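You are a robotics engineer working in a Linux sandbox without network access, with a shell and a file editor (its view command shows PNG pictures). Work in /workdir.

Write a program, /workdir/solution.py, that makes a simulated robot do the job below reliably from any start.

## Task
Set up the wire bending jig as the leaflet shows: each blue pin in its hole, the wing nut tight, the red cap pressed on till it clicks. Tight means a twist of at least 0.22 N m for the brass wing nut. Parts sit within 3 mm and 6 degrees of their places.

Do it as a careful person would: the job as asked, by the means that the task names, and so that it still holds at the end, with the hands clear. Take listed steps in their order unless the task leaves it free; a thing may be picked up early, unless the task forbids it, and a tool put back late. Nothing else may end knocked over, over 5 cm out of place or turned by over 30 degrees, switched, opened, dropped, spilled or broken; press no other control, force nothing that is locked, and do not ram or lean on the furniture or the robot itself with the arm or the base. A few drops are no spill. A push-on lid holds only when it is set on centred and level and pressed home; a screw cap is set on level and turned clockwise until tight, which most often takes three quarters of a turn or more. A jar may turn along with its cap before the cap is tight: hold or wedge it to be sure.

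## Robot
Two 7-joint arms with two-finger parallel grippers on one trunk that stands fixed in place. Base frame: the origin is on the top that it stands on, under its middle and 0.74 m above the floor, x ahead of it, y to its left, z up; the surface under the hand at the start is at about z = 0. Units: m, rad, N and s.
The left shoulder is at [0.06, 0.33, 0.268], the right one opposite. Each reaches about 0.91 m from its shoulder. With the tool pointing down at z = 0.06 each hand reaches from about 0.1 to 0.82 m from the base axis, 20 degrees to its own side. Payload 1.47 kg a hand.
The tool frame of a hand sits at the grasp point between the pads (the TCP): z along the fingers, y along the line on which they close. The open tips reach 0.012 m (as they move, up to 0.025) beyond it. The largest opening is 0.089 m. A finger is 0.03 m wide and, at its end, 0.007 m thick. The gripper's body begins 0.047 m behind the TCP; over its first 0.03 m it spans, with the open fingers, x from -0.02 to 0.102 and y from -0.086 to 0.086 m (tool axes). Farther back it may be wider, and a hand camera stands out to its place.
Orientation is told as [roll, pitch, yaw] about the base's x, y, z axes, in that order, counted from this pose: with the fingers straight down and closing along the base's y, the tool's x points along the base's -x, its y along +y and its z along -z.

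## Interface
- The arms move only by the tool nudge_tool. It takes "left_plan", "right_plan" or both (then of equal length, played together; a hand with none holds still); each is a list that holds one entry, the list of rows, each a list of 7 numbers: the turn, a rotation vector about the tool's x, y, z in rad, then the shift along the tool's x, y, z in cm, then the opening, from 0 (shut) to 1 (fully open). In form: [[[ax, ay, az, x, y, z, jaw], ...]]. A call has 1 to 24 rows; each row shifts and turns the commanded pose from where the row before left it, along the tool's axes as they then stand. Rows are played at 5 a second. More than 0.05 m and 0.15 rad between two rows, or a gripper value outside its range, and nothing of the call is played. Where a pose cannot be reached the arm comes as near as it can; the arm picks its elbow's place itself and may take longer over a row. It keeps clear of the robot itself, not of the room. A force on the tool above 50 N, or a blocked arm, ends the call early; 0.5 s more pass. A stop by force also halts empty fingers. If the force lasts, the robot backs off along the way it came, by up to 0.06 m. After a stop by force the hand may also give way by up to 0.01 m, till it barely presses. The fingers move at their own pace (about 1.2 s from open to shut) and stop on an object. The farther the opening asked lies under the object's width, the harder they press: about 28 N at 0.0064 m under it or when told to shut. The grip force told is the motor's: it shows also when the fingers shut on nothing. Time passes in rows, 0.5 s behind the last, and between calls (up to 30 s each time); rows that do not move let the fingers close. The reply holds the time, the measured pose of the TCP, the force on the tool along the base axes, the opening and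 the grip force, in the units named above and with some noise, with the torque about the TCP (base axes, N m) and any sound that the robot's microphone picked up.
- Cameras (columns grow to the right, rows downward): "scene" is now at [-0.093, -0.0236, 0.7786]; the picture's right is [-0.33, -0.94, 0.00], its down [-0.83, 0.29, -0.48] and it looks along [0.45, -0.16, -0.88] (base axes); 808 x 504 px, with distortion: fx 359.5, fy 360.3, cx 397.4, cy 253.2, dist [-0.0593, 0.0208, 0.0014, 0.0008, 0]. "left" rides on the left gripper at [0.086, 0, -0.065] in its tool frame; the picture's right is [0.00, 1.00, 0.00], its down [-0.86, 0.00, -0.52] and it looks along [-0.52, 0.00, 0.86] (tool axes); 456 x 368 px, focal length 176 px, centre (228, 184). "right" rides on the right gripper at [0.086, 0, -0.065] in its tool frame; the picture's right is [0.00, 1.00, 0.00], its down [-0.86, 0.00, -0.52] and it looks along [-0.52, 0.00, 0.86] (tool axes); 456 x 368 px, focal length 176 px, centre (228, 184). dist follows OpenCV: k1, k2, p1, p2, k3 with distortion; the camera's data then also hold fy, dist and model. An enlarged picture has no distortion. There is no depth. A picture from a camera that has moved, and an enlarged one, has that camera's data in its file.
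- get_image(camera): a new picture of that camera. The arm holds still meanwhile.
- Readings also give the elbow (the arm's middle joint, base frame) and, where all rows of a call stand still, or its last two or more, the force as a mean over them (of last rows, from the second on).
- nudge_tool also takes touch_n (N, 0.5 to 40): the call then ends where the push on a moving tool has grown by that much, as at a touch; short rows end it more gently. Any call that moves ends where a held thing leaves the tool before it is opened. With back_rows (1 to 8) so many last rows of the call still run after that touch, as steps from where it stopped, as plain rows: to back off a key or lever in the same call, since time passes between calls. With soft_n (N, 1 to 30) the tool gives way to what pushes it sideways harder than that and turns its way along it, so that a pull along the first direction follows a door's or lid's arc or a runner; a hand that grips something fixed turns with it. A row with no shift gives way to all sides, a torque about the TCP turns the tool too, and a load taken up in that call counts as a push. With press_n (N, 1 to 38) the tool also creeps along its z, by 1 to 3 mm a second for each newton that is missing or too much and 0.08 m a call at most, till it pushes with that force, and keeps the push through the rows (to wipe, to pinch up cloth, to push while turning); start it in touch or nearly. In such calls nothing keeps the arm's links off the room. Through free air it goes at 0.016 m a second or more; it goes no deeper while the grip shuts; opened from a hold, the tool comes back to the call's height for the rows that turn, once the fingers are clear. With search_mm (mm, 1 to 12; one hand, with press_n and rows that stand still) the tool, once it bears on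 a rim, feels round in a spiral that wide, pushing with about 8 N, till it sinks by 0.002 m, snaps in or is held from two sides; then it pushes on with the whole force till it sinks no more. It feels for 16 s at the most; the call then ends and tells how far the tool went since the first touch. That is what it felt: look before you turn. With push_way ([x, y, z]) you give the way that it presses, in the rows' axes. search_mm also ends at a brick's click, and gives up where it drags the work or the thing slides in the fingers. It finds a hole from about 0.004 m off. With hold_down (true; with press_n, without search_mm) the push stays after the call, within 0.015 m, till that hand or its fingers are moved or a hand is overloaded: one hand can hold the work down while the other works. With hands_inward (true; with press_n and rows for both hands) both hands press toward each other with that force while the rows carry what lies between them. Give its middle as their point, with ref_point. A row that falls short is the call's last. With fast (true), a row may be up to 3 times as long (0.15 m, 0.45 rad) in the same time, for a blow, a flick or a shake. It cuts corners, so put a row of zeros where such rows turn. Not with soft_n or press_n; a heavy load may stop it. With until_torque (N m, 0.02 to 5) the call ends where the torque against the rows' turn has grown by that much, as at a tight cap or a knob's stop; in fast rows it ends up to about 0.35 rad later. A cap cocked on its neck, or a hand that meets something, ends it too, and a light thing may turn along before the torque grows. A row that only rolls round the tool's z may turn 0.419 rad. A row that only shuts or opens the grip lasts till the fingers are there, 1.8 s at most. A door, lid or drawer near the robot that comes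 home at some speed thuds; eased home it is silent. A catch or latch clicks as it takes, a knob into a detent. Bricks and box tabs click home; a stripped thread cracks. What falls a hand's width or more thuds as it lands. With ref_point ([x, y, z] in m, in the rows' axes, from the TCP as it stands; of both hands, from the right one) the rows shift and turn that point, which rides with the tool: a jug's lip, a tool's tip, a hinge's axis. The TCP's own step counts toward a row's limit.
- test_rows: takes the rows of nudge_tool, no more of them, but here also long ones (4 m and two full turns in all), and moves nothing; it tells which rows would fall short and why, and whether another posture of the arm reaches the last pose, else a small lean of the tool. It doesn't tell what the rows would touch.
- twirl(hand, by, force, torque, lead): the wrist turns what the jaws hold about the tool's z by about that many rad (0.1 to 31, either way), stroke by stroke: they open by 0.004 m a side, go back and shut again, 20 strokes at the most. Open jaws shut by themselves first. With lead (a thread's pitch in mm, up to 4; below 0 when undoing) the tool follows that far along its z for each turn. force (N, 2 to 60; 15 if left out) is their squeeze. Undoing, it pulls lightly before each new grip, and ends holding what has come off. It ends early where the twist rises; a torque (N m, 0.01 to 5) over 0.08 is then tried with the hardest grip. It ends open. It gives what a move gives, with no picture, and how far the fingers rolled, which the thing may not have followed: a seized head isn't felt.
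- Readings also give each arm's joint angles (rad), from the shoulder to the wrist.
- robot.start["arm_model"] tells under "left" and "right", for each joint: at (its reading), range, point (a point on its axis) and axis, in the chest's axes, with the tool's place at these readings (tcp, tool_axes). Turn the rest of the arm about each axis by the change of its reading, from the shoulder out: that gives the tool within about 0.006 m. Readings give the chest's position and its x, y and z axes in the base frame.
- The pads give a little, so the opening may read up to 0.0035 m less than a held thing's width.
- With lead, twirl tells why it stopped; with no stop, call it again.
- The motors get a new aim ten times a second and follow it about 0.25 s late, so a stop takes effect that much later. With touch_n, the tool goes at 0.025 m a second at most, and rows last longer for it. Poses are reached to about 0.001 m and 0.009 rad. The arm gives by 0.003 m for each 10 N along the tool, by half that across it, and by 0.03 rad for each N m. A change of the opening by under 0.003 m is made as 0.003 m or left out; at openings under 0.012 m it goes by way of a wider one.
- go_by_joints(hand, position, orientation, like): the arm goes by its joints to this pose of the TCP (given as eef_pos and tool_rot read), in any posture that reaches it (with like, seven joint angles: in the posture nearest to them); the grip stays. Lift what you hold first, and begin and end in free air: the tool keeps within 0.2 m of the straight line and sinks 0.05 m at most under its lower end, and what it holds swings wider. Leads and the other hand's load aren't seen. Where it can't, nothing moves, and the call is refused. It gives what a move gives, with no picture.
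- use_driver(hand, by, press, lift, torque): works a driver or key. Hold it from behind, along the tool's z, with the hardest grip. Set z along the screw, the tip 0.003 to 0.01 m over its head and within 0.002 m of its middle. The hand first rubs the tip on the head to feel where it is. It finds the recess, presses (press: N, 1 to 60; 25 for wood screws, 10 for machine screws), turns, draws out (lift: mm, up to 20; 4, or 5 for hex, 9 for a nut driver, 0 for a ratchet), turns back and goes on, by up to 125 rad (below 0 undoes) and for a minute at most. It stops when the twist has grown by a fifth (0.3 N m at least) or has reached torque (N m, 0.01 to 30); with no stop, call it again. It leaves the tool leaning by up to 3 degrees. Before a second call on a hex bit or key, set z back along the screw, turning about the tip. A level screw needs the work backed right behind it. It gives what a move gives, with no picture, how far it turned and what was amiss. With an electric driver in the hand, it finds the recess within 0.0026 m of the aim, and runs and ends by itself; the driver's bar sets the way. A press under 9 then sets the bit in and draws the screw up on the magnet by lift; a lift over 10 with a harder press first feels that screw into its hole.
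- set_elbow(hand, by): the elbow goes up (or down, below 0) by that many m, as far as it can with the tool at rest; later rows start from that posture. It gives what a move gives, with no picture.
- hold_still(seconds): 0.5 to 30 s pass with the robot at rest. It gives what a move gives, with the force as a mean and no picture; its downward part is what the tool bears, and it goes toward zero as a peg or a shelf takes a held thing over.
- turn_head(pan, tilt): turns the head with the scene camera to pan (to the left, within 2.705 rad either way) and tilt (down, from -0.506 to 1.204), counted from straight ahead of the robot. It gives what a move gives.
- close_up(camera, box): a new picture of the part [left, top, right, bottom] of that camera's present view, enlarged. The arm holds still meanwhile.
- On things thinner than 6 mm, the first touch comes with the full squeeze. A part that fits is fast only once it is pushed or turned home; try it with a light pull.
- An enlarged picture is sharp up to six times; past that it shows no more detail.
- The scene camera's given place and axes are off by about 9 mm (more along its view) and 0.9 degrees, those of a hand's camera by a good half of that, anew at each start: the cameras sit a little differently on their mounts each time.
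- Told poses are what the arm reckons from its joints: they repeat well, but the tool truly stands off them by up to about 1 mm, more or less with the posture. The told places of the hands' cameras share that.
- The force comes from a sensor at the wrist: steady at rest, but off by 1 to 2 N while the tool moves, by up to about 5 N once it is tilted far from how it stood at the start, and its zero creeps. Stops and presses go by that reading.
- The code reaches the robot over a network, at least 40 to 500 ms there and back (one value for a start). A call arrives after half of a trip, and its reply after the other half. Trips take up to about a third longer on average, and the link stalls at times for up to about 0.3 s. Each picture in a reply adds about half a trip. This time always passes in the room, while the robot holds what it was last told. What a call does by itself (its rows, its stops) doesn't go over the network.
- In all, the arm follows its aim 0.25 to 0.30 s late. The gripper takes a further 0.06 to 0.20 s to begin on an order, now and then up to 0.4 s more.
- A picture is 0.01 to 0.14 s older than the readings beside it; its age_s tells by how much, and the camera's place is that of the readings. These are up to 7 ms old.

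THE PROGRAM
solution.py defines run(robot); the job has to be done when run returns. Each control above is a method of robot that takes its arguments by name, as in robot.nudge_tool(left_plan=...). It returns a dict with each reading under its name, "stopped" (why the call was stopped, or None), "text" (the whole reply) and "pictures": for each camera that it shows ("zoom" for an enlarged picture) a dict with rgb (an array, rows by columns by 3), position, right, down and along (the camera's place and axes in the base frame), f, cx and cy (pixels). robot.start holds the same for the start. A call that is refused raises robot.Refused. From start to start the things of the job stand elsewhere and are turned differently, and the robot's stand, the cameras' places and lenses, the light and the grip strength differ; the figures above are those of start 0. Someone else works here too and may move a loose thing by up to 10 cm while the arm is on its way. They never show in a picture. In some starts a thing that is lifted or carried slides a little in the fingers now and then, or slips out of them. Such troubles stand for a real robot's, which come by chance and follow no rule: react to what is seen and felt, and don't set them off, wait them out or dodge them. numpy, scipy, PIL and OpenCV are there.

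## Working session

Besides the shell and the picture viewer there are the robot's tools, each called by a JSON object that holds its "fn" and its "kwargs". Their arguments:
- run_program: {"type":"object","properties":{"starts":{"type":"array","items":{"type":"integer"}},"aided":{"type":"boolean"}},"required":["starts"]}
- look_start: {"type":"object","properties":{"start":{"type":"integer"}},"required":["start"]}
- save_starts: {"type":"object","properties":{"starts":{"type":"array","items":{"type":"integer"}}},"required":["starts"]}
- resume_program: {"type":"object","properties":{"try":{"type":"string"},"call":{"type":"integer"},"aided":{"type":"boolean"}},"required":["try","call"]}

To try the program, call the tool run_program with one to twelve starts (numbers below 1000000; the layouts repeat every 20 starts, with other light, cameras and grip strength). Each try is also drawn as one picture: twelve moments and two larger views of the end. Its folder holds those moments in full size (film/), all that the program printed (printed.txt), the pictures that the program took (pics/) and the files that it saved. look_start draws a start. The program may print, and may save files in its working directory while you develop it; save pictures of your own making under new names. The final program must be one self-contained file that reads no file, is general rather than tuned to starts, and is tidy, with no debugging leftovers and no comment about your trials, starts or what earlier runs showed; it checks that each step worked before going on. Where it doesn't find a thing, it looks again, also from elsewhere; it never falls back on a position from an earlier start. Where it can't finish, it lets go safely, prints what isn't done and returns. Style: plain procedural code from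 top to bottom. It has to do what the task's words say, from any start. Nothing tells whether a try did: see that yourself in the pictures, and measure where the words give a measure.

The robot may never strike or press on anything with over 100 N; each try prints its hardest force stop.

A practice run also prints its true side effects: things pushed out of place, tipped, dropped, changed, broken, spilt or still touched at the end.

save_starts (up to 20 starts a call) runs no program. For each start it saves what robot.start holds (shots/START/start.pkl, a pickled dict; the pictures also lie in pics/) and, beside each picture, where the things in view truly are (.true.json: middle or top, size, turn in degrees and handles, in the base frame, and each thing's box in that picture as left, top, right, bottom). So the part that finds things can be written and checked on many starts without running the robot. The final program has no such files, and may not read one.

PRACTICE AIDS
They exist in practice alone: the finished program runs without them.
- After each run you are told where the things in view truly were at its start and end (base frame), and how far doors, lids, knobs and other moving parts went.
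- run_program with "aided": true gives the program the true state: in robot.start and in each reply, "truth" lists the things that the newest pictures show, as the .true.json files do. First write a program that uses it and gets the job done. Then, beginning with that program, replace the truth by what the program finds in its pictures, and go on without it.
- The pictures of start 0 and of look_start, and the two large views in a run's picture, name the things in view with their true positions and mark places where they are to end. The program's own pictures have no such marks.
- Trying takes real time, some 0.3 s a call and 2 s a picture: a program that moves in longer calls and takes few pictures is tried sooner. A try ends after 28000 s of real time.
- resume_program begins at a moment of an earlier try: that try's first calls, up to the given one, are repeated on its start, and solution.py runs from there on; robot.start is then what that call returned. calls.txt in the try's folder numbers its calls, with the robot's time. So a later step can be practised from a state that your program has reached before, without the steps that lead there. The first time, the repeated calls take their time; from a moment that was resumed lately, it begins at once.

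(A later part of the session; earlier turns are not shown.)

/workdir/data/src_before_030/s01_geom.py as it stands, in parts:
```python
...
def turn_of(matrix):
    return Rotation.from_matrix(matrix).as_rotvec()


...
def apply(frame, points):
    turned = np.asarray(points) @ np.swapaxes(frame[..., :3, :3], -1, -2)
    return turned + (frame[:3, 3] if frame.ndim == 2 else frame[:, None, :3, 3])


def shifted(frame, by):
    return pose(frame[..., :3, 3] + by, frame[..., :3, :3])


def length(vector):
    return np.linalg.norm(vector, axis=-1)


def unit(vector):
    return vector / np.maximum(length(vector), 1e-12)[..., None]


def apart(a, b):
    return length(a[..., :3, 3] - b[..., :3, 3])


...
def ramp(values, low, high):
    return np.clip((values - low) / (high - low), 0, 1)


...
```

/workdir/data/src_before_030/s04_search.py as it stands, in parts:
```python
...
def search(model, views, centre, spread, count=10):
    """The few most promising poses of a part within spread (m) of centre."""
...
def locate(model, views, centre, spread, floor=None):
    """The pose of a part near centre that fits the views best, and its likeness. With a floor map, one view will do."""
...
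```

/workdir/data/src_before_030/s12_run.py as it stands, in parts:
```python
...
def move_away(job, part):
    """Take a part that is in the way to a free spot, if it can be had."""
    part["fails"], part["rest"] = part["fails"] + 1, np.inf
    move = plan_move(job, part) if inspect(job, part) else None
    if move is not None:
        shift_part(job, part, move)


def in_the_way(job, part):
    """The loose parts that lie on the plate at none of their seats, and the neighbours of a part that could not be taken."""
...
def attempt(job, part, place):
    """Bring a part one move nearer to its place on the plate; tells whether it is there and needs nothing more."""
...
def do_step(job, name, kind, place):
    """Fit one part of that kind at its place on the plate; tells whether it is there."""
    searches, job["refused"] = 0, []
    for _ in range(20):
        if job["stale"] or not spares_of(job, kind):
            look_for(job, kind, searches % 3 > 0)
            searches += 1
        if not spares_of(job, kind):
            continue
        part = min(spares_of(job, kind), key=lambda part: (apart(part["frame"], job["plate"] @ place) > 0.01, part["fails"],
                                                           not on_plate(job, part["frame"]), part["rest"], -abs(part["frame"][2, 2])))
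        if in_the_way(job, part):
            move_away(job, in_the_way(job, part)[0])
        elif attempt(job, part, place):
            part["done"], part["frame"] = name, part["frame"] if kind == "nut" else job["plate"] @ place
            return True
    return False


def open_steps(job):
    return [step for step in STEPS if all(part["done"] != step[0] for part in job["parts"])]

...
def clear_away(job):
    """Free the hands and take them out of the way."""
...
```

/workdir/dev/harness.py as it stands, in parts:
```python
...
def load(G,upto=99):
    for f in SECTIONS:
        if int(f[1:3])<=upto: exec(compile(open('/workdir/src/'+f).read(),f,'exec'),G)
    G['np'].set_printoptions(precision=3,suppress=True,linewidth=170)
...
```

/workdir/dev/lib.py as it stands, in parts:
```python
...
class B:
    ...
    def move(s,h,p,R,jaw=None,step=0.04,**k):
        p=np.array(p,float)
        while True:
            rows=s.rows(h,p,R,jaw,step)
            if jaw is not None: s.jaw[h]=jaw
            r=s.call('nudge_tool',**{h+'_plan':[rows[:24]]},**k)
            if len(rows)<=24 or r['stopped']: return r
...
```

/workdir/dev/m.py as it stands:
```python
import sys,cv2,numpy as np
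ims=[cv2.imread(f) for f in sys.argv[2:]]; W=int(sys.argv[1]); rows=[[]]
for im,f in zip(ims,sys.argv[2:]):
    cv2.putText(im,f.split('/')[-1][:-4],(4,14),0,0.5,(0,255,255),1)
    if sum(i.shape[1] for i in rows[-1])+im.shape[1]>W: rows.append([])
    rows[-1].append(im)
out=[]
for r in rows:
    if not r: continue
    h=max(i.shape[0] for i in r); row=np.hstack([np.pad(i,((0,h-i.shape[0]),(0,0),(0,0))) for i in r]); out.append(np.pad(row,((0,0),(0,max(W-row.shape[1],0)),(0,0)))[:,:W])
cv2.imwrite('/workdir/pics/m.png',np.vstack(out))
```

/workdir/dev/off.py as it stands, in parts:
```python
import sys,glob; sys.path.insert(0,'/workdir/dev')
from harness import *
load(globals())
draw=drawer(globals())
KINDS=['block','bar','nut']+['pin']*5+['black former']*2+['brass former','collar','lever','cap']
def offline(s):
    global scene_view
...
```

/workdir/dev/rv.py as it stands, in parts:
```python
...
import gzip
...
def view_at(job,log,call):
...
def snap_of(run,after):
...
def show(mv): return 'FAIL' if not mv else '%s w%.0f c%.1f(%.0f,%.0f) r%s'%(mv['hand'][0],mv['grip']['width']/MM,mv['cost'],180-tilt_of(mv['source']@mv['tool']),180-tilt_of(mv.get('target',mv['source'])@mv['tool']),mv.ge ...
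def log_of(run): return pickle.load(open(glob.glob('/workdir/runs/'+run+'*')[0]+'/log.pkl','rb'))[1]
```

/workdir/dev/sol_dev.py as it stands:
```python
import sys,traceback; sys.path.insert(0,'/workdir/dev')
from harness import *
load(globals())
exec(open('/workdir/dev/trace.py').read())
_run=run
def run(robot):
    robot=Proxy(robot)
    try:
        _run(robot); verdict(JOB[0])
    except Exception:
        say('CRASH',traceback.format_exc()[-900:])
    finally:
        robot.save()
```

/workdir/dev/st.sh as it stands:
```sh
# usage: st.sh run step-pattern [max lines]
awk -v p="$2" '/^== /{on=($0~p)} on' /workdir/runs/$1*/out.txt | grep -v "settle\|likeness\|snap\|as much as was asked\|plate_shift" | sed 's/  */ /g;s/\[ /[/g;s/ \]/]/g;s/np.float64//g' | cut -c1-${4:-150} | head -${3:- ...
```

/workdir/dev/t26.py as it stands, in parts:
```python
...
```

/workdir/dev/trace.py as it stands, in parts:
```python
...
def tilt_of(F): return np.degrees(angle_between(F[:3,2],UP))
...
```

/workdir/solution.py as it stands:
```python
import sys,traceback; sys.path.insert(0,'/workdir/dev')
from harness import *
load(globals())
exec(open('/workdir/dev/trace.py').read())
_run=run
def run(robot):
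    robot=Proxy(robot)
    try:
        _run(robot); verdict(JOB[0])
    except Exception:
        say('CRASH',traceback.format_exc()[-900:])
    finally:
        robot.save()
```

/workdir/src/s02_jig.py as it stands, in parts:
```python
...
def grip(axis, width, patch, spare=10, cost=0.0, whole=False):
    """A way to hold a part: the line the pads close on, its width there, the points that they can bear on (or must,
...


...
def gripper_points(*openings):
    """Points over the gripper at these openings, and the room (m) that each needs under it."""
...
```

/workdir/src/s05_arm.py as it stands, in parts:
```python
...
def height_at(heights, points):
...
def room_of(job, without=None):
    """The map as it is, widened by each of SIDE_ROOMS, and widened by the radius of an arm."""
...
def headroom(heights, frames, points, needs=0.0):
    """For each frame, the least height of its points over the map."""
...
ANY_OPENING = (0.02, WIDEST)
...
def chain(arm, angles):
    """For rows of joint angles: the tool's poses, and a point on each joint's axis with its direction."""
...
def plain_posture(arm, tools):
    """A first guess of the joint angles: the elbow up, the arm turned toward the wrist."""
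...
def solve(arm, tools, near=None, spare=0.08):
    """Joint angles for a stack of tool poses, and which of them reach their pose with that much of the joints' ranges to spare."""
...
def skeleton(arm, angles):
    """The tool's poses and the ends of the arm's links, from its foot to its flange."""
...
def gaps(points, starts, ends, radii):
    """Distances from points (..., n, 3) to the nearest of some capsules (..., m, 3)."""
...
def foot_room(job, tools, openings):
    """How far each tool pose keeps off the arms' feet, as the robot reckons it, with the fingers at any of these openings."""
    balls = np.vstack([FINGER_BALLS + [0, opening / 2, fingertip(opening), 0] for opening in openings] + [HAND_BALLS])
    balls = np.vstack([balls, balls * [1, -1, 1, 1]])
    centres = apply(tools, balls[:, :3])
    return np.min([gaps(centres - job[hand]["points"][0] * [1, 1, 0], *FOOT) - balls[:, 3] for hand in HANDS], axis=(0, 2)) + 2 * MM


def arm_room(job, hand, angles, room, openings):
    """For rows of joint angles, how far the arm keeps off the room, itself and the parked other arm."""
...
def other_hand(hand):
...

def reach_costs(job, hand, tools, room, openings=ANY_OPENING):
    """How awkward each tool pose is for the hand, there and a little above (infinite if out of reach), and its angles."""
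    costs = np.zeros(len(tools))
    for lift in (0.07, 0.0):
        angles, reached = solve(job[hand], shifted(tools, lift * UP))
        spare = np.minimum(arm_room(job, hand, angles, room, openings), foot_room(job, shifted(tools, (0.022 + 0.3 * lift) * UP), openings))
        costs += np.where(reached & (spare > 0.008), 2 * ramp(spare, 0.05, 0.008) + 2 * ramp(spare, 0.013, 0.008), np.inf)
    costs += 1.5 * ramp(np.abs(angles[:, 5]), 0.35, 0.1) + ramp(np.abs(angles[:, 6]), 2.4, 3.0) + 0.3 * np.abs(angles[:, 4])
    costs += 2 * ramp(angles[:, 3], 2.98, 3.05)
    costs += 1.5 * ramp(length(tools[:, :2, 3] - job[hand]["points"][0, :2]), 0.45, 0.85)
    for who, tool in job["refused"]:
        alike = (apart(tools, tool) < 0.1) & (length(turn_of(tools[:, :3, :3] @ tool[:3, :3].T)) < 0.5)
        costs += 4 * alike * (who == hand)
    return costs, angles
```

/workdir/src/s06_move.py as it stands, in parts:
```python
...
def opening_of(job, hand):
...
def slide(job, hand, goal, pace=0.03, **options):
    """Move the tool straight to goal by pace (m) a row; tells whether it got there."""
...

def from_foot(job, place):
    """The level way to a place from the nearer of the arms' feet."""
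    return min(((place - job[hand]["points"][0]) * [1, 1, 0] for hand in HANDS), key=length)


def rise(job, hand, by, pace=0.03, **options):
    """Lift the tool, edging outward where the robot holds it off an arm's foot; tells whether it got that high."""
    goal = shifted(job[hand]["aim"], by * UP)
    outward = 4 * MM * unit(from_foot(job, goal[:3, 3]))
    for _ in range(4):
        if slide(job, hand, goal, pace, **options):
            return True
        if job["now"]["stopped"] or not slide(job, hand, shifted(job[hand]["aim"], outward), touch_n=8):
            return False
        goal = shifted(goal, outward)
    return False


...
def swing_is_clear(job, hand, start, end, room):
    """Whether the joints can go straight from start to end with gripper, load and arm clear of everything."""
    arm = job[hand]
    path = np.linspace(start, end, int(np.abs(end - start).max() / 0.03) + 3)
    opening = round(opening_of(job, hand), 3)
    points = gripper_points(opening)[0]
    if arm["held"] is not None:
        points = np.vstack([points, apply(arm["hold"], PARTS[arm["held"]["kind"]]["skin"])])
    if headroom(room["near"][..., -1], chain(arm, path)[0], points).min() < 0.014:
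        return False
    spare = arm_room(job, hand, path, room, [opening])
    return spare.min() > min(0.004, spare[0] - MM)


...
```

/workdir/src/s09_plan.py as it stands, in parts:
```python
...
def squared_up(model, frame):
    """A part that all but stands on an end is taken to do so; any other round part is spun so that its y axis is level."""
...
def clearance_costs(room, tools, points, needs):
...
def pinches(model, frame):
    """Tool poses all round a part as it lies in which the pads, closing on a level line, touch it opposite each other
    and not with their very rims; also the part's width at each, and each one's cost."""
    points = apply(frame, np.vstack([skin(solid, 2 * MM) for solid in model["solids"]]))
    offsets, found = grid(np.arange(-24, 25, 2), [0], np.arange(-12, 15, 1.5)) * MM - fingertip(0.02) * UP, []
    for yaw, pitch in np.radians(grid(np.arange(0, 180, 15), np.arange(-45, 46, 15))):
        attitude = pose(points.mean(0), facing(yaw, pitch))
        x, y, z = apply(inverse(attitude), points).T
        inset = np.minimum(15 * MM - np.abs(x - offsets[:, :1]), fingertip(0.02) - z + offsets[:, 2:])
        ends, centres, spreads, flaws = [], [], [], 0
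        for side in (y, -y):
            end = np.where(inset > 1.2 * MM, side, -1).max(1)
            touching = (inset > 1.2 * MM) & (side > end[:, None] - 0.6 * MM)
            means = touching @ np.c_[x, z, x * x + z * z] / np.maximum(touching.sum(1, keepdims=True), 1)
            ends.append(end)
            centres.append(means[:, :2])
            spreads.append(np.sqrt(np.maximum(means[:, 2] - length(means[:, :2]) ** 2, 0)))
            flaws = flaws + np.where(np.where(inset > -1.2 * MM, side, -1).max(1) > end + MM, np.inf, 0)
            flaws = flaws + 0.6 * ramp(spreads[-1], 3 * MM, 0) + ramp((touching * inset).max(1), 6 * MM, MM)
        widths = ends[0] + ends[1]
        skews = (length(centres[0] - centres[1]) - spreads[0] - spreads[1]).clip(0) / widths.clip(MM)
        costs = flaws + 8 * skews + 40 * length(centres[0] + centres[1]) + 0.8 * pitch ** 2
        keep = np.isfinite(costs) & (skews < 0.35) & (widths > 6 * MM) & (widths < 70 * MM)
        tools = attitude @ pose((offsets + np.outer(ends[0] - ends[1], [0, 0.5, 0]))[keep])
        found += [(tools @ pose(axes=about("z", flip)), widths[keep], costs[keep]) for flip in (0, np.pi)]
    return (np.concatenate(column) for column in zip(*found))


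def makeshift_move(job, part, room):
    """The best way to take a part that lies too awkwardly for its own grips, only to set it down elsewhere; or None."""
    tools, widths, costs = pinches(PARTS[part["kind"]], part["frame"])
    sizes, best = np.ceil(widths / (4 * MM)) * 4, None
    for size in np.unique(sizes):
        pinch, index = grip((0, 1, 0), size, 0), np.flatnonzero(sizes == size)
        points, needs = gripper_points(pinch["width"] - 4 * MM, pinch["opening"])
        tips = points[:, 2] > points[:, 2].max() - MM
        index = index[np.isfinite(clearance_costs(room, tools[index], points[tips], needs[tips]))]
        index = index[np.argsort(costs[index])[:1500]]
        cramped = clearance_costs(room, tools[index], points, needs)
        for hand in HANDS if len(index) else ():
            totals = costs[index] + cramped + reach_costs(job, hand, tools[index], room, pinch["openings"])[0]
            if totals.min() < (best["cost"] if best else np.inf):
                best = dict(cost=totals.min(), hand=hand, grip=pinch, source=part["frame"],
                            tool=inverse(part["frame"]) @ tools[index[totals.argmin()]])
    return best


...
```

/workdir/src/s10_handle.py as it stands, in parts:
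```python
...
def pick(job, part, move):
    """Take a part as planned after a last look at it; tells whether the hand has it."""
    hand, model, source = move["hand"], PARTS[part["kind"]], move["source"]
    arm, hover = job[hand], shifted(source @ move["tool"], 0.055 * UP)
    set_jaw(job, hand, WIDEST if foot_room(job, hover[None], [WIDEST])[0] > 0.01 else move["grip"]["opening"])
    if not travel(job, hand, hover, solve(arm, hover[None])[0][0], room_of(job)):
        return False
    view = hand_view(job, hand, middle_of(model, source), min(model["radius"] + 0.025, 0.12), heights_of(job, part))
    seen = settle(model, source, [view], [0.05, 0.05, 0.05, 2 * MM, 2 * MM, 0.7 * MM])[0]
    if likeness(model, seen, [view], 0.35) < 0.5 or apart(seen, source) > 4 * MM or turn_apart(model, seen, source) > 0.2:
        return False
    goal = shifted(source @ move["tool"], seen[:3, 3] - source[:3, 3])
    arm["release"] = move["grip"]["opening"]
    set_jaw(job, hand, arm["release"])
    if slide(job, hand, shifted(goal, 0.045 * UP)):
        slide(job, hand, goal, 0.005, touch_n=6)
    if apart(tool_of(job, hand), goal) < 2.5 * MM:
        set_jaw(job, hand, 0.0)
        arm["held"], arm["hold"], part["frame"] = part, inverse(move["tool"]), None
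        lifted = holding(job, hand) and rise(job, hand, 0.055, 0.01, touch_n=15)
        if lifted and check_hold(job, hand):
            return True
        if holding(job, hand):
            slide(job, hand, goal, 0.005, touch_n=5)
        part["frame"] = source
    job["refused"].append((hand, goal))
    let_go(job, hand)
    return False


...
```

```bash
cd /workdir && cat > dev/t40.py <<'EOF'
exec(open('/workdir/dev/rv.py').read())
def parts_room(job,hand,angles,room,op):
    other = job[other_hand(hand)]
    tools, ends = skeleton(job[hand], angles)
    parked = skeleton(other, PARKING[None])[1][0]
    starts, stops, radii = np.vstack([parked[:-1], MAST[0]]), np.vstack([parked[1:], MAST[1]]), np.r_[LINK_RADII, MAST[2]]
    links = np.concatenate([ends[:, 5:], (ends[:, 4:-1] + ends[:, 5:]) / 2], 1)
    girths = np.tile(LINK_RADII[4:], 2)
    gripper = apply(tools, gripper_points(*op)[0][::16])
    own = ends[:, :5], ends[:, 1:6], LINK_RADII[:5]
    return np.array([(links[..., 2] - height_at(room["wide"], links) - girths).min(1),(gaps(links, starts, stops, radii) - girths).min(1), gaps(gripper, starts, stops, radii).min(1),
                   gaps(gripper, *own).min(1), (gaps(ends[:, 7:], *own) - LINK_RADII[6:]).min(1), np.min([foot_room(job, shifted(tools,l*UP),op) for l in (0,.022,.043)],0)]).T
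for s,kind in (('21','nut'),('35','bar')):
    job,views,truth=offline(s); job['parts']=[dict(p,rest=np.inf) for p in pickle.load(open(f'data/p{s}.pkl','rb'))]
    p=next(p for p in job['parts'] if p['kind']==kind); m=PARTS[kind]
    p['frame']=squared_up(m,p['frame']); g=headroom(job['floor'],p['frame'],m['corners']); p['frame'][2,3]-=g*(abs(g)<3*MM)
    print(p['frame'].round(3)); room=room_of(job,p)
    tools,widths,costs=pinches(m,p['frame']); sizes=np.ceil(widths/(4*MM))*4; res=[]
    for size in np.unique(sizes):
        pinch,index=grip((0,1,0),size,0),np.flatnonzero(sizes==size)
        cr=clearance_costs(room,tools[index],*gripper_points(pinch['width']-4*MM,pinch['opening'])); index,cr=index[np.isfinite(cr)],cr[np.isfinite(cr)]
        if not len(index): continue
        for h in HANDS:
            j,ok=solve(job[h],tools[index]); R=parts_room(job,h,j,room,pinch['openings'])
            res+=[(R[k].min(),h,size,costs[index[k]]+cr[k],180-tilt_of(tools[index[k]]),(R[k]/MM).round(),j[k].round(1)) for k in np.flatnonzero(ok)]
    res.sort(key=lambda r:-r[0]); print(len(res))
    for r in res[:40:4]: print('%.1f'%(r[0]/MM),r[1],r[2],'c%.1f lean %.0f'%r[3:5],*r[5:])
EOF
python dev/t40.py
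```

```text
[[-0.907 -0.417 -0.056  0.152]
 [-0.056 -0.012  0.998 -0.366]
 [-0.417  0.909 -0.012  0.01 ]
 [ 0.     0.     0.     1.   ]]
831
-1.1 left 16.0 c4.6 lean 45 [ 87.  85.  17. 343. 236.  -1.] [ 1.2  1.2  0.1  0.9  0.8  1.3 -2. ]
-3.2 left 16.0 c6.2 lean 15 [128.  37.  12. 367. 236.  -3.] [1.3 1.  0.  1.  0.3 1.1 1.5]
-4.1 left 16.0 c4.3 lean 45 [ 84.  84.  14. 343. 236.  -4.] [ 1.2  1.2  0.1  0.9  0.8  1.3 -2. ]
-5.1 left 16.0 c4.7 lean 30 [119.  67.  27. 368. 236.  -5.] [1.2 1.1 0.1 1.  0.5 1.2 1.3]
-5.5 left 16.0 c6.6 lean 0 [132.   0.  -5. 356. 236.  -5.] [ 1.4  1.   0.   1.  -0.   1.1  1.9]
-6.4 left 16.0 c4.9 lean 45 [ 84.  83.  12. 344. 236.  -6.] [ 1.2  1.2  0.1  0.9  0.8  1.3 -2. ]
-6.6 left 16.0 c6.6 lean 0 [132.  -2.  -6. 355. 236.  -7.] [ 1.4  1.   0.   1.  -0.   1.1  1.9]
-7.0 left 12.0 c4.9 lean 30 [118.  62.   1. 346. 236.  -7.] [ 1.3  1.1  0.1  1.   0.5  1.2 -1.8]
-7.6 left 16.0 c6.6 lean 0 [132.  -4.  -7. 355. 236.  -8.] [ 1.4  1.   0.   1.  -0.   1.1  1.9]
-8.0 left 16.0 c4.7 lean 30 [115.  62.   1. 346. 236.  -8.] [ 1.3  1.1  0.1  1.   0.5  1.2 -1.8]
[[-0.239 -0.97   0.044  0.157]
 [ 0.966 -0.242 -0.093 -0.346]
 [ 0.101  0.02   0.995  0.015]
 [ 0.     0.     0.     1.   ]]
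10435
21.5 left 56.0 c3.8 lean 45 [ 75. 100.  36. 346. 236.  22.] [ 1.1  1.1  0.1  1.   0.8  1.3 -2.1]
17.6 left 56.0 c2.3 lean 45 [ 77.  98.  33. 347. 236.  18.] [ 1.1  1.1  0.1  1.   0.8  1.3 -2.1]
15.9 left 56.0 c3.2 lean 15 [124.  50.  36. 362. 236.  16.] [1.3 1.1 0.  1.  0.2 1.2 1.2]
15.5 left 56.0 c3.1 lean 15 [122.  50.  35. 362. 236.  16.] [1.3 1.1 0.  1.  0.2 1.2 1.2]
14.8 left 56.0 c2.8 lean 15 [127.  49.  34. 361. 236.  15.] [1.3 1.1 0.  1.  0.2 1.2 1.2]
14.4 left 56.0 c2.4 lean 15 [126.  49.  34. 362. 236.  14.] [1.3 1.1 0.  1.  0.2 1.2 1.2]
14.0 left 56.0 c2.3 lean 15 [124.  49.  34. 362. 236.  14.] [1.3 1.1 0.  1.  0.2 1.2 1.2]
13.6 left 56.0 c2.2 lean 15 [123.  49.  33. 362. 236.  14.] [1.3 1.1 0.  1.  0.2 1.2 1.2]
13.3 right 56.0 c5.3 lean 30 [111. 209. 285.  42.  64.  13.] [-0.1 -0.3  0.   3.  -0.   1.  -0. ]
13.1 left 56.0 c1.7 lean 45 [ 75.  96.  28. 347. 236.  13.] [ 1.1  1.1  0.1  1.   0.8  1.3 -2.1]
```

```bash
cd /workdir && python dev/dig.py 024_start41; python dev/dig.py 024_start44; sed -i 's/np.min(\[foot_room(job, shifted(tools,l\*UP),op) for l in (0,.022,.043)\],0)\]).T/foot_room(job,tools,op)]).T/' dev/t40.py && python - <<'EOF'
s=open('/workdir/dev/t40.py').read()
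s=s.replace("j[k].round(1)) for k","(np.array([foot_room(job,shifted(tools[index[k]],l*MM*UP)[None],pinch['openings'])[0] for l in (10,20,30,45,70)])/MM).round(),(tools[index[k]][:3,1]).round(1)) for k").replace("for k in np.flatnonzero(ok)]","for k in np.flatnonzero(ok&(R.min(1)>0.002))]")
open('/workdir/dev/t40.py','w').write(s)
EOF
python dev/t40.py; grep -n "wing nut" truth20.txt | head -3; grep -h "plate\|nut" runs/026_start61/out.txt | head -3
```

```text
024_start41 bar:rtprtprtppSs nut!!:prtptrtpprtptpprtprtpprtptpprtptrtptptprtp p13:h p22:h p44:hhhIsf lever:h cap:fhh
      bad ['wing nut'] ['wing nut [-124.1 -351.2  -49.2] t90'] ['nut [-124.1 -351.2  -49.2] y-177.0 t90', 'lever [-0.7 -0.2 -0. ] y-90.0 t0', 'cap [-0.2 -0.2  0.1] y-45.0 t0'] snaps 1 t=1752
024_start44 block:h nut:Sssrtrtsf near:s cap:fhh
      ok [] [] ['nut [-0.  -0.  -0.3] y-13.0 t0', 'lever [ 0.6  0.1 -0. ] y-90.0 t0', 'cap [0.1 0.1 0.1] y43.0 t0'] snaps 1 t=1138
[[-0.907 -0.417 -0.056  0.152]
 [-0.056 -0.012  0.998 -0.366]
 [-0.417  0.909 -0.012  0.01 ]
 [ 0.     0.     0.     1.   ]]
0
[[-0.239 -0.97   0.044  0.157]
 [ 0.966 -0.242 -0.093 -0.346]
 [ 0.101  0.02   0.995  0.015]
 [ 0.     0.     0.     1.   ]]
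401
24.7 left 56.0 c3.8 lean 45 [ 75. 100.  36. 346. 236.  25.] [23. 22. 21. 23. 25.] [-0.3  1.   0. ]
20.5 left 56.0 c2.3 lean 45 [ 77.  98.  33. 347. 236.  21.] [19. 18. 18. 19. 21.] [-0.3  1.   0. ]
19.3 left 56.0 c3.1 lean 15 [121.  56.  33. 374. 236.  19.] [18. 16. 15. 14. 17.] [ 0.3 -1.  -0. ]
18.9 left 56.0 c2.3 lean 45 [ 79.  98.  31. 347. 236.  19.] [17. 16. 16. 17. 20.] [-0.3  1.   0. ]
18.4 left 56.0 c3.2 lean 15 [124.  50.  36. 362. 236.  18.] [19. 18. 17. 16. 20.] [ 0. -1. -0.]
17.9 left 56.0 c3.6 lean 15 [129.  56.  33. 373. 236.  18.] [17. 15. 14. 14. 20.] [ 0.3 -1.  -0. ]
17.5 left 56.0 c2.7 lean 15 [125.  55.  32. 373. 236.  17.] [16. 15. 13. 13. 17.] [ 0.3 -1.  -0. ]
17.3 left 56.0 c2.2 lean 15 [122.  55.  32. 374. 236.  17.] [16. 14. 13. 12. 16.] [ 0.3 -1.  -0. ]
17.2 left 56.0 c2.3 lean 45 [ 80.  97.  30. 347. 236.  17.] [15. 15. 15. 16. 19.] [-0.3  1.   0. ]
16.8 right 56.0 c5.0 lean 30 [112. 209. 284.  40.  62.  17.] [14. 12. 11. 12. 19.] [ 0. -1. -0.]
#88    plate_shift [-0.   0.7  0. ] 0.05 
#205    plate_shift [ 0. -0.  0.] 0.00 
== wing nut t=346
```

```bash
cd /workdir && sed -i 's/np.arange(-45, 46, 15))):/np.arange(-60, 61, 15))):/' src/s09_plan.py && python dev/t40.py && cat > dev/t41.py <<'EOF'
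exec(open('/workdir/dev/rv.py').read())
job,views,truth=offline('35'); job['parts']=[dict(p,rest=np.inf) for p in pickle.load(open(f'data/p35.pkl','rb'))]
p=next(p for p in job['parts'] if p['kind']=='bar'); m=PARTS['bar']
p['frame']=squared_up(m,p['frame']); g=headroom(job['floor'],p['frame'],m['corners']); p['frame'][2,3]-=g*(abs(g)<3*MM)
room=room_of(job,p); print(g,show(makeshift_move(job,p,room)))
tools,widths,costs=pinches(m,p['frame']); sizes=np.ceil(widths/(4*MM))*4
for size in np.unique(sizes):
    pinch,index=grip((0,1,0),size,0),np.flatnonzero(sizes==size)
    points, needs = gripper_points(pinch["width"] - 4 * MM, pinch["opening"]); tips = points[:, 2] > points[:, 2].max() - MM
    i2=index[np.isfinite(clearance_costs(room, tools[index], points[tips], needs[tips]))]
    print(size,len(index),len(i2),np.isfinite(clearance_costs(room,tools[i2],points,needs)).sum() if len(i2) else 0,[np.isfinite(reach_costs(job,h,tools[i2],room,pinch['openings'])[0]).sum() for h in HANDS] if len(i2) else 0)
EOF
python dev/t41.py
```

```text
[[-0.907 -0.417 -0.056  0.152]
 [-0.056 -0.012  0.998 -0.366]
 [-0.417  0.909 -0.012  0.01 ]
 [ 0.     0.     0.     1.   ]]
5
6.7 left 12.0 c4.7 lean 60 [ 52. 102.  27. 331. 236.   7.] [5. 3. 2. 2. 9.] [-0.3  1.   0. ]
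2.5 left 16.0 c4.1 lean 60 [ 52. 101.  17. 332. 236.   2.] [ 1. -1. -3. -2.  5.] [-0.3  1.   0. ]
[[-0.239 -0.97   0.044  0.157]
 [ 0.966 -0.242 -0.093 -0.346]
 [ 0.101  0.02   0.995  0.015]
 [ 0.     0.     0.     1.   ]]
467
26.1 left 56.0 c4.5 lean 60 [ 38. 114.  36. 333. 236.  26.] [24. 22. 20. 18. 20.] [-0.3  1.   0. ]
23.3 left 56.0 c5.1 lean 60 [ 42. 113.  34. 333. 236.  23.] [21. 19. 17. 16. 19.] [-0.3  1.   0. ]
22.2 left 56.0 c4.5 lean 60 [ 41. 113.  32. 333. 236.  22.] [20. 18. 16. 15. 18.] [-0.3  1.   0. ]
20.5 left 56.0 c2.3 lean 45 [ 77.  98.  33. 347. 236.  21.] [19. 18. 18. 19. 21.] [-0.3  1.   0. ]
19.3 left 56.0 c3.1 lean 15 [121.  56.  33. 374. 236.  19.] [18. 16. 15. 14. 17.] [ 0.3 -1.  -0. ]
19.0 left 56.0 c2.1 lean 45 [ 75.  97.  30. 347. 236.  19.] [17. 16. 15. 17. 19.] [-0.3  1.   0. ]
18.4 left 56.0 c3.7 lean 15 [130.  50.  35. 360. 236.  18.] [18. 17. 16. 16. 21.] [ 0. -1. -0.]
18.0 left 56.0 c3.1 lean 45 [ 81.  98.  31. 346. 236.  18.] [16. 16. 16. 17. 21.] [-0.3  1.   0. ]
17.9 left 56.0 c3.7 lean 60 [ 49. 112.  30. 333. 236.  18.] [16. 14. 12. 12. 18.] [-0.3  1.   0. ]
17.5 left 56.0 c2.8 lean 15 [127.  49.  34. 361. 236.  17.] [17. 16. 15. 15. 20.] [ 0. -1. -0.]
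-0.0004906578361177864 l w52 c12.1(60,60) rNone
12.0 194 0 0 0
16.0 18 0 0 0
20.0 816 654 541 [np.int64(0), np.int64(0)]
24.0 9320 4858 3913 [np.int64(0), np.int64(0)]
28.0 864 474 406 [np.int64(0), np.int64(0)]
32.0 142 108 89 [np.int64(0), np.int64(0)]
36.0 6 6 6 [np.int64(0), np.int64(0)]
48.0 74 0 0 0
52.0 982 446 360 [np.int64(1), np.int64(7)]
56.0 16578 10428 8015 [np.int64(213), np.int64(165)]
60.0 3982 2090 1588 [np.int64(2), np.int64(4)]
```

```bash
cd /workdir && sh dev/st.sh 024_start41 nut 14 200; ls runs/024_start41 | grep nut | head -8; python dev/m.py 1368 $(ls runs/024_start41/*locate_nut.jpg | head -1) $(ls runs/024_start41/*pick_nut.jpg | head -1)
```

```text
== wing nut t=364
#212 inspect nut at [0.151 -0.366 0.01] tilt 90 truth [-0.1 -0.1 0.3] t90 y-177.0 18s
#212 plan_move right w16 cost 7.3 lean 30,30 rest 2 
#224 pick False open 26.5 grip 0 hold 22s
#237 inspect nut at [0.151 -0.366 0.009] tilt 90 truth [0.1 0. 1.2] t90 y-177.0 23s
#237 plan_move left w16 cost 7.7 lean 45,45 rest 2 
REFUSED go_by_joints it found no way there; nothing moved
#239 travel left failed 5s
#239 pick False open 88.7 grip 0 hold 5s
#246 travel left failed 6s
#252 inspect nut at [0.151 -0.365 0.009] tilt 90 truth [0.1 -0.2 0.6] t90 y-177.0 19s
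#252 plan_move left w24 cost 10.9 lean 15,15 rest 2 
REFUSED go_by_joints it found no way there; nothing moved
#258 travel left failed 13s
d212_locate_nut.jpg
d221_pick_nut.jpg
d237_locate_nut.jpg
d252_locate_nut.jpg
d270_locate_nut.jpg
d273_pick_nut.jpg
d289_locate_nut.jpg
d303_locate_nut.jpg
```

View /workdir/pics/m.png

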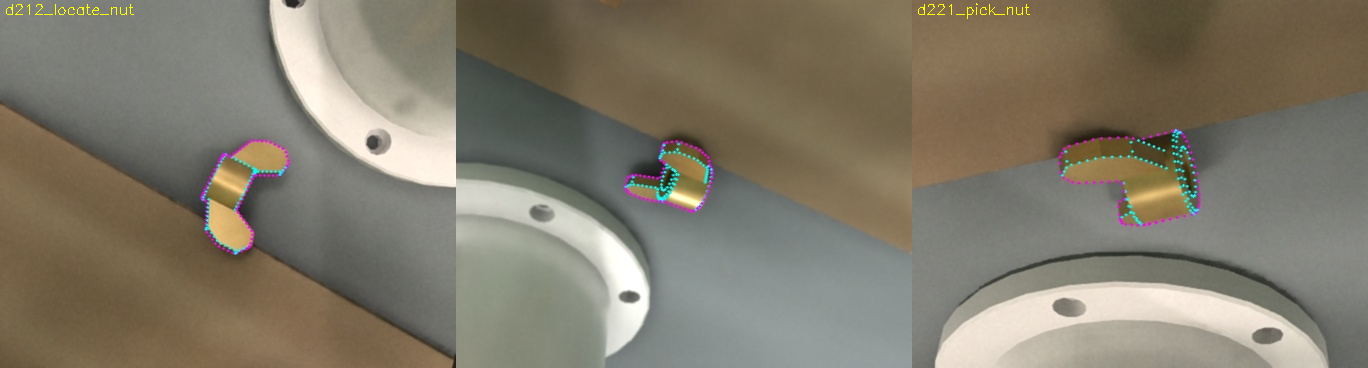

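```bash
cd /workdir && cat > dev/ed.py <<'EOF'
def sub(f,a,b,n=1):
    s=open('/workdir/src/'+f).read(); assert s.count(a)>=1,(f,a)
    if n==1: assert s.count(a)==1,(f,a,s.count(a))
    open('/workdir/src/'+f,'w').write(s.replace(a,b))
def redef(f,name,text):
    """replace a whole top-level function"""
    s=open('/workdir/src/'+f).read(); a=s.index('def '+name+'(')
    import re
    m=re.search(r'\n\n\n(?=\S)',s[a:]); b=a+m.start() if m else len(s.rstrip('\n'))
    open('/workdir/src/'+f,'w').write(s[:a]+text.strip('\n')+s[b:] if text.strip() else s[:a]+s[b+3:])
EOF
python - <<'EOF'
exec(open('/workdir/dev/ed.py').read())
sub('s05_arm.py','axis=(0, 2)) + 2 * MM','''axis=(0, 2)) + 4 * MM


def from_foot(job, places):
    """The level way to each place from the nearer of the arms' feet."""
    left, right = ((places - job[hand]["points"][0]) * [1, 1, 0] for hand in HANDS)
    return np.where((length(left) < length(right))[..., None], left, right)


def ways_up(job, tools, openings):
    """The way to come to each tool pose and leave it by: straight up, or slanting outward where an arm's foot bulges over it."""
    return UP + 0.35 * unit(from_foot(job, tools[:, :3, 3])) * (foot_room(job, shifted(tools, 0.03 * UP), openings) < 0.014)[:, None]''')
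redef('s05_arm.py','reach_costs','''
def reach_costs(job, hand, tools, room, openings=ANY_OPENING):
    """How awkward each tool pose is for the hand, there and a little above (infinite if out of reach), and its angles."""
    costs, ways = np.zeros(len(tools)), ways_up(job, tools, openings)
    passing = foot_room(job, shifted(tools, 0.02 * ways), openings)
    for lift in (0.07, 0.0):
        angles, reached = solve(job[hand], shifted(tools, lift * ways))
        spare = np.minimum(arm_room(job, hand, angles, room, openings), passing)
        costs += np.where(reached & (spare > 0.008), 2 * ramp(spare, 0.05, 0.008) + 2 * ramp(spare, 0.013, 0.008), np.inf)
    costs += 1.5 * ramp(np.abs(angles[:, 5]), 0.35, 0.1) + ramp(np.abs(angles[:, 6]), 2.4, 3.0) + 0.3 * np.abs(angles[:, 4])
    costs += 2 * ramp(angles[:, 3], 2.98, 3.05)
    costs += 1.5 * ramp(length(tools[:, :2, 3] - job[hand]["points"][0, :2]), 0.45, 0.85)
    for who, tool in job["refused"]:
        alike = (apart(tools, tool) < 0.1) & (length(turn_of(tools[:, :3, :3] @ tool[:3, :3].T)) < 0.5)
        costs += 4 * alike * (who == hand)
    return costs, angles
''')
redef('s06_move.py','from_foot','')
sub('s06_move.py','''    goal = shifted(job[hand]["aim"], by * UP)
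    outward''','''    goal = shifted(job[hand]["aim"], by * ways_up(job, job[hand]["aim"][None], [opening_of(job, hand)])[0])
    outward''')
sub('s06_move.py','min(0.004, spare[0] - MM)','min(0.005, spare[0] - MM)')
sub('s10_handle.py','''    arm, hover = job[hand], shifted(source @ move["tool"], 0.055 * UP)
''','''    arm, way = job[hand], ways_up(job, (source @ move["tool"])[None], move["grip"]["openings"])[0]
    hover = shifted(source @ move["tool"], 0.055 * way)
''')
sub('s10_handle.py','[WIDEST])[0] > 0.01 else','[WIDEST])[0] > 0.012 else')
sub('s10_handle.py','''    if slide(job, hand, shifted(goal, 0.045 * UP)):
        slide(job, hand, goal, 0.005, touch_n=6)''','''    if slide(job, hand, shifted(goal, 0.045 * way)):
        slide(job, hand, goal, 0.005, touch_n=6)''')
sub('s09_plan.py','np.arange(0, 180, 15), np.arange(-60','np.arange(0, 180, 10), np.arange(-60')
sub('s09_plan.py','''        index = index[np.argsort(costs[index])[:1500]]
''','''        index = index[foot_room(job, tools[index], pinch["openings"]) > 0.008]
        index = index[np.argsort(costs[index])[:1500]]
''')
sub('s12_run.py','''        if in_the_way(job, part):
            move_away(job, in_the_way(job, part)[0])
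        elif attempt(job, part, place):
            part["done"], part["frame"] = name, part["frame"] if kind == "nut" else job["plate"] @ place
            return True
''','''        try:
            if in_the_way(job, part):
                move_away(job, in_the_way(job, part)[0])
            elif attempt(job, part, place):
                part["done"], part["frame"] = name, part["frame"] if kind == "nut" else job["plate"] @ place
                return True
        except job["robot"].Refused:
            clear_away(job)
            job["stale"] = True
''')
EOF
sed -n 1,60p src/s06_move.py | grep -n "def " ; time sh dev/both.sh dev/t26.py
```

```text
5:def note(job, reply):
11:def tool_of(job, hand):
16:def joints_of(job, hand):
20:def opening_of(job, hand):
24:def play(job, hand, rows, **options):
30:def slide(job, hand, goal, pace=0.03, **options):
42:def rise(job, hand, by, pace=0.03, **options):
55:def set_jaw(job, hand, opening):
20 nut: r w20 c3.5(30,30) r2 12s
21 bar: r w56 c4.1(30,30) r2 | nut: FAIL 15s
22 bar: r w52 c7.3(37,52) 14s
23 block: l w20 c1.0(30,30) r2 20s
24 block: l w20 c1.4(30,30) r2 | nut: l w32 c2.4(0,0) r2 | pin: r w12 c6.1(3,45) r0 > r w12 c0.7(0,0) | black former: l w30 c7.2(30,31) r0 > l w30 c1.9(29,0) 22s
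25 nut: r w40 c2.9(30,30) r2 | cap: r w22 c7.3(30,60) r1 > r w22 c7.2(52,38) 16s
26 bar: l w52 c9.2(23,22) 11s
27  10s
28 block: r w48 c4.8(14,15) r1 > l w48 c5.5(30,60) | pin: r w12 c4.4(27,7) r1 > l w12 c6.7(60,30) | pin unseen 15s
29 pin: l w12 c5.3(28,60) r0 > l w12 c0.5(0,0) 11s
30 pin: l w12 c1.9(5,0) r1 > l w12 c7.0(60,30) 17s
31  14s
32 nut: r w16 c1.5(30,30) r2 13s
33 nut: l w44 c5.1(15,15) r2 | pin: l w12 c3.6(20,0) r1 > l w12 c5.9(30,60) r0 > l w12 c0.4(0,0) 16s
34 nut: l w12 c3.6(0,0) r2 10s
35 bar: r w52 c11.2(46,45) | nut: r w20 c1.5(30,30) r2 | pin: r w12 c4.3(21,60) r0 > l w12 c0.8(0,0) 17s
36  11s
37 pin: l w12 c2.9(13,8) r1 > l w12 c5.7(38,52) r0 > r w12 c0.6(8,8) | black former: r w30 c7.0(3,45) | cap: r w22 c7.1(30,60) r1 > r w22 c7.2(60,30) 19s
38 nut: r w16 c0.9(30,30) r2 13s
39 bar: r w52 c5.7(58,30) r1 > l w52 c7.0(38,52) | nut: r w20 c3.2(30,30) r2 13s
real	2m27.892s
user	4m42.413s
sys	0m3.408s
```

```bash
cd /workdir && cat > dev/t41.py <<'EOF'
exec(open('/workdir/dev/rv.py').read())
job=snap_of('024_start41',200); job['refused']=[]
for p in job['parts']: p.setdefault('fails',0)
p=next(p for p in job['parts'] if p['kind']=='nut'); m=PARTS['nut']
log=log_of('024_start41'); V=[view_at(job,log,c) for c in range(190,213) if log[c-1][0]=='close_up' and log[c-1][1]['camera']!='scene'][-2:]
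F,fit=locate(m,V,p['frame'][:3,3],0.016); p['frame']=F
g=headroom(job['floor'],p['frame'],m['corners']); p['frame'][2,3]-=g*(abs(g)<3*MM); print(F,fit,job['plate'][:3,3],[t for t in V[0]['truth'] if 'board' in t['name']])
room=room_of(job,p); print(g,show(makeshift_move(job,p,room)))
tools,widths,costs=pinches(m,p['frame']); sizes=np.ceil(widths/(4*MM))*4; res=[]
for size in np.unique(sizes):
    pinch,index=grip((0,1,0),size,0),np.flatnonzero(sizes==size)
    points, needs = gripper_points(pinch["width"] - 4 * MM, pinch["opening"])
    fr=foot_room(job,tools[index],pinch['openings']); index,fr=index[fr>0.004],fr[fr>0.004]
    if not len(index): continue
    placed=apply(tools[index],points); sp=(placed[...,2]-height_at(room['near'][...,0],placed)).min(1); sb=(placed[...,2]-height_at(room['bare'],placed)).min(1)
    rc=np.array([reach_costs(job,h,tools[index],room,pinch['openings'])[0] for h in HANDS]).T
    res+=[(fr[k]/MM,sp[k]/MM,sb[k]/MM,size,costs[index[k]],180-tilt_of(tools[index[k]]),*rc[k]) for k in np.flatnonzero(sb>0)]
res=np.array(res); print(res[np.argsort(-res[:,0])][:25].round(1))
EOF
python dev/t41.py
```

```text
[[-0.912 -0.407 -0.051  0.151]
 [-0.045 -0.026  0.999 -0.366]
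 [-0.408  0.913  0.005  0.01 ]
 [ 0.     0.     0.     1.   ]] 0.7517264182272492 [ 0.335 -0.07   0.036] [{'name': 'bending jig work board', 'centre': [0.315, -0.07, 0.014], 'size': [0.86, 0.3, 0.028], 'yaw': -90.0, 'tilt': 0, 'foot_top_z': [0.0, 0.028]}]
-0.0001703826269847334 FAIL
[[20.1 -2.3  1.1 20.   3.9 60.   inf  inf]
 [19.1  0.3  0.3 20.   3.6 60.   inf  inf]
 [19.  -2.5  0.6 24.   4.7 60.   inf  inf]
 [18.8 -0.4  2.8 20.   4.3 60.   inf  inf]
 [17.8  2.1  2.1 20.   4.5 60.   inf  inf]
 [17.7 -0.8  2.3 24.   5.1 60.   inf  inf]
 [16.5  1.5  1.5 24.   5.1 60.   inf  inf]
 [16.5  3.8  3.8 20.   5.8 60.   inf  inf]
 [16.  -1.9  1.4 24.   4.5 60.   inf  inf]
 [15.4  0.8  1.1 24.   5.  60.   inf  inf]
 [14.9 -2.7  0.7 24.   4.2 60.   inf  inf]
 [14.7  1.1  1.5 28.   5.7 60.   inf  inf]
 [14.6 -0.2  3.1 24.   5.4 60.   inf  inf]
 [14.3  0.   3.4 24.   5.3 60.   inf  inf]
 [13.6  0.3  0.7 28.   5.9 60.   inf  inf]
 [13.6  2.4  2.4 24.   5.2 60.   inf  inf]
 [13.3  4.9  4.9 24.   6.3 60.   inf  inf]
 [13.2 -0.4  2.6 24.   5.6 60.   inf  inf]
 [13.2 -1.9  1.3 20.   4.1 60.   inf  inf]
 [13.1 -2.9  1.8 20.   4.2 45.   inf  inf]
 [12.5  1.6  1.6 24.   4.8 60.   inf  inf]
 [12.3 -0.4  4.3 20.   4.1 45.   inf  inf]
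 [12.2  4.1  4.1 24.   6.2 60.   inf  inf]
 [12.2  1.9  1.9 28.   6.  60.   inf  inf]
 [11.6 -2.2  2.6 24.   4.5 45.   inf  inf]]
```

```bash
cd /workdir && cat >> dev/t41.py <<'EOF'
src=open('/workdir/dev/t40.py').read(); exec(src[src.index('def parts_room'):src.index('for s,kind')])
n=0
for size in (20,24):
    pinch,index=grip((0,1,0),size,0),np.flatnonzero(sizes==size)
    points, needs = gripper_points(pinch["width"] - 4 * MM, pinch["opening"])
    index=index[foot_room(job,tools[index],pinch['openings'])>0.010]; index=index[np.isfinite(clearance_costs(room,tools[index],points,needs))]
    for k in index[:8]:
        for h in HANDS:
            j,ok=solve(job[h],tools[k][None]); print(size,h,tools[k][:3,2].round(2),tools[k][:3,0].round(1),ok,j[0].round(2),(parts_room(job,h,j,room,pinch['openings'])[0]/MM).round())
EOF
python dev/t41.py | tail -22
```

```text
 [12.3 -0.4  4.3 20.   4.1 45.   inf  inf]
 [12.2  4.1  4.1 24.   6.2 60.   inf  inf]
 [12.2  1.9  1.9 28.   6.  60.   inf  inf]
 [11.6 -2.2  2.6 24.   4.5 45.   inf  inf]]
20 left [-0.87  0.   -0.5 ] [-0.5  0.   0.9] [False] [ 1.01  1.32  0.31  0.75  0.62  1.53 -2.14] [ 72. 117.  11. 316. 236.  -2.]
20 right [-0.87  0.   -0.5 ] [-0.5  0.   0.9] [False] [-0.1   0.26  0.01  2.61 -0.08  1.31  3.12] [ 48. 267. 310.  37. 160.  18.]
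20 left [-0.87  0.   -0.5 ] [-0.5  0.   0.9] [False] [ 1.01  1.32  0.3   0.75  0.63  1.53 -2.14] [ 59. 116.  10. 316. 236.  -3.]
20 right [-0.87  0.   -0.5 ] [-0.5  0.   0.9] [False] [-0.1   0.26  0.01  2.61 -0.08  1.32  3.12] [ 50. 266. 309.  36. 159.  16.]
24 left [-0.87  0.   -0.5 ] [-0.5  0.   0.9] [False] [ 1.05  1.35  0.2   0.69  0.7   1.59 -2.14] [ 52. 109.  12. 315. 236.  -2.]
24 right [-0.87  0.   -0.5 ] [-0.5  0.   0.9] [False] [-0.11  0.27  0.01  2.62 -0.09  1.3   3.12] [ 45. 268. 308.  29. 155.  14.]
24 left [-0.87  0.   -0.5 ] [-0.5  0.   0.9] [False] [ 1.06  1.36  0.19  0.66  0.71  1.61 -2.14] [ 50. 107.  12. 314. 236.  -2.]
24 right [-0.87  0.   -0.5 ] [-0.5  0.   0.9] [False] [-0.11  0.27  0.01  2.63 -0.09  1.29  3.12] [ 44. 268. 307.  27. 153.  12.]
24 left [-0.87  0.   -0.5 ] [-0.5  0.   0.9] [False] [ 1.03  1.32  0.26  0.74  0.65  1.54 -2.14] [ 55. 113.  10. 318. 236.  -5.]
24 right [-0.87  0.   -0.5 ] [-0.5  0.   0.9] [False] [-0.11  0.26  0.01  2.62 -0.09  1.31  3.12] [ 47. 267. 308.  29. 155.  13.]
24 left [-0.87  0.   -0.5 ] [-0.5  0.   0.9] [False] [ 1.05  1.33  0.22  0.71  0.69  1.58 -2.14] [ 54. 110.  10. 316. 236.  -4.]
24 right [-0.87  0.   -0.5 ] [-0.5  0.   0.9] [False] [-0.11  0.26  0.01  2.63 -0.09  1.3   3.12] [ 47. 267. 308.  28. 154.  12.]
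24 left [-0.87  0.   -0.5 ] [-0.5  0.   0.9] [False] [ 1.06  1.35  0.19  0.68  0.7   1.6  -2.14] [ 52. 108.  10. 314. 236.  -4.]
24 right [-0.87  0.   -0.5 ] [-0.5  0.   0.9] [False] [-0.11  0.26  0.01  2.63 -0.09  1.3   3.12] [ 46. 267. 307.  26. 152.  11.]
24 left [-0.87  0.   -0.5 ] [-0.5  0.   0.9] [False] [ 1.06  1.37  0.18  0.66  0.71  1.61 -2.14] [ 51. 106.  10. 313. 236.  -4.]
24 right [-0.87  0.   -0.5 ] [-0.5  0.   0.9] [False] [-0.11  0.26  0.01  2.64 -0.09  1.29  3.12] [ 45. 267. 306.  25. 151.  10.]
24 left [-0.85  0.15 -0.5 ] [-0.5  0.1  0.9] [False] [ 1.07  1.32  0.18  0.7   0.63  1.69 -2.23] [ 59. 105.  13. 298. 236.  -6.]
24 right [-0.85  0.15 -0.5 ] [-0.5  0.1  0.9] [False] [-0.22  0.26  0.    2.61 -0.04  1.31  3.13] [ 47. 276. 313.  33. 158.  17.]
```

```bash
cd /workdir && python - <<'EOF'
exec(open('/workdir/dev/ed.py').read())
redef('s05_arm.py','solve','''
def converge(arm, tools, angles, sloth):
    """Move rows of joint angles, each joint the less the greater its sloth, to their tool poses; also tells which get there."""
    for _ in range(16):
        reached, points, axes = chain(arm, angles)
        miss = np.c_[tools[:, :3, 3] - reached[:, :3, 3], 0.3 * turn_of(tools[:, :3, :3] @ np.swapaxes(reached[:, :3, :3], 1, 2))]
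        slopes = np.concatenate([np.cross(axes, reached[:, None, :3, 3] - points), 0.3 * axes], 2)
        step = np.linalg.solve(slopes @ np.swapaxes(slopes, 1, 2) + 2e-4 * np.diag(sloth), slopes @ miss[..., None])[..., 0]
        angles = angles + step / np.maximum(np.abs(step).max(1, keepdims=True) / 0.4, 1)
    return angles, length(miss) < MM


def solve(arm, tools, near=None, spare=0.08):
    """Joint angles for a stack of tool poses, and which of them reach their pose with that much of the joints' ranges to spare.
    Where the wrist's roll would run out, the elbow swings aside to make up for it."""
    start = plain_posture(arm, tools) if near is None else np.tile(near, (len(tools), 1))
    angles, reached = converge(arm, tools, start, [1, 1, 4, 1, 2, 1, 1])
    if near is None:
        angles[:, 6] = (angles[:, 6] + np.pi) % (2 * np.pi) - np.pi
    end = arm["limits"][6, 1] - 1.5 * spare
    over = reached & (np.abs(angles[:, 6]) > end) & (np.abs(angles[:, 6]) < end + 0.3)
    if over.any():
        angles[over, 6] = angles[over, 6].clip(-end, end)
        angles[over], reached[over] = converge(arm, tools[over], angles[over], [1, 1, 1, 1, 1, 1, 1e9])
    slack = np.minimum(angles - arm["limits"][:, 0], arm["limits"][:, 1] - angles).min(1)
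    return angles, reached & (slack > spare)
''')
EOF
python dev/t41.py | grep -v left | sed -n '5,10p;31,40p'
```

```text
-0.0001703826269847334 r w12 c9.6(60,60) rNone
[[20.1 -2.3  1.1 20.   3.9 60.   inf  4.2]
 [19.1  0.3  0.3 20.   3.6 60.   inf  3.7]
 [19.  -2.5  0.6 24.   4.7 60.   inf  3.8]
 [18.8 -0.4  2.8 20.   4.3 60.   inf  3.8]
 [17.8  2.1  2.1 20.   4.5 60.   inf  3.9]
20 right [-0.87  0.   -0.5 ] [-0.5  0.   0.9] [ True] [ 0.61  0.34 -0.65  2.61  0.09  1.32  2.93] [ 48. 222. 310.  37. 160.  18.]
20 right [-0.87  0.   -0.5 ] [-0.5  0.   0.9] [ True] [ 0.63  0.33 -0.67  2.61  0.09  1.32  2.93] [ 50. 221. 309.  36. 159.  16.]
24 right [-0.87  0.   -0.5 ] [-0.5  0.   0.9] [ True] [ 0.59  0.34 -0.64  2.62  0.09  1.3   2.93] [ 45. 223. 308.  29. 155.  14.]
24 right [-0.87  0.   -0.5 ] [-0.5  0.   0.9] [ True] [ 0.59  0.34 -0.64  2.63  0.09  1.29  2.93] [ 44. 224. 307.  27. 153.  12.]
24 right [-0.87  0.   -0.5 ] [-0.5  0.   0.9] [ True] [ 0.61  0.33 -0.66  2.63  0.08  1.3   2.93] [ 47. 222. 308.  29. 155.  13.]
24 right [-0.87  0.   -0.5 ] [-0.5  0.   0.9] [ True] [ 0.61  0.33 -0.66  2.63  0.08  1.3   2.93] [ 47. 222. 308.  28. 154.  12.]
24 right [-0.87  0.   -0.5 ] [-0.5  0.   0.9] [ True] [ 0.61  0.33 -0.66  2.63  0.08  1.3   2.93] [ 46. 222. 307.  26. 152.  11.]
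24 right [-0.87  0.   -0.5 ] [-0.5  0.   0.9] [ True] [ 0.61  0.33 -0.66  2.64  0.08  1.29  2.93] [ 45. 223. 306.  25. 151.  10.]
24 right [-0.85  0.15 -0.5 ] [-0.5  0.1  0.9] [ True] [ 0.53  0.35 -0.69  2.61  0.15  1.32  2.93] [ 47. 231. 313.  33. 158.  17.]
```

```bash
cd /workdir && cp dev/sol_dev.py solution.py && OMP_NUM_THREADS=1 timeout 200 python dev/t26.py 21 35 26
```

```text
21 bar: r w56 c4.1(30,30) r2 | nut: r w20 c8.8(60,60) r2 14s
35 bar: l w52 c11.1(46,45) | nut: r w20 c1.5(30,30) r2 | pin: r w12 c4.3(21,60) r0 > l w12 c0.8(0,0) 17s
26 bar: l w52 c9.2(23,22) 11s
```

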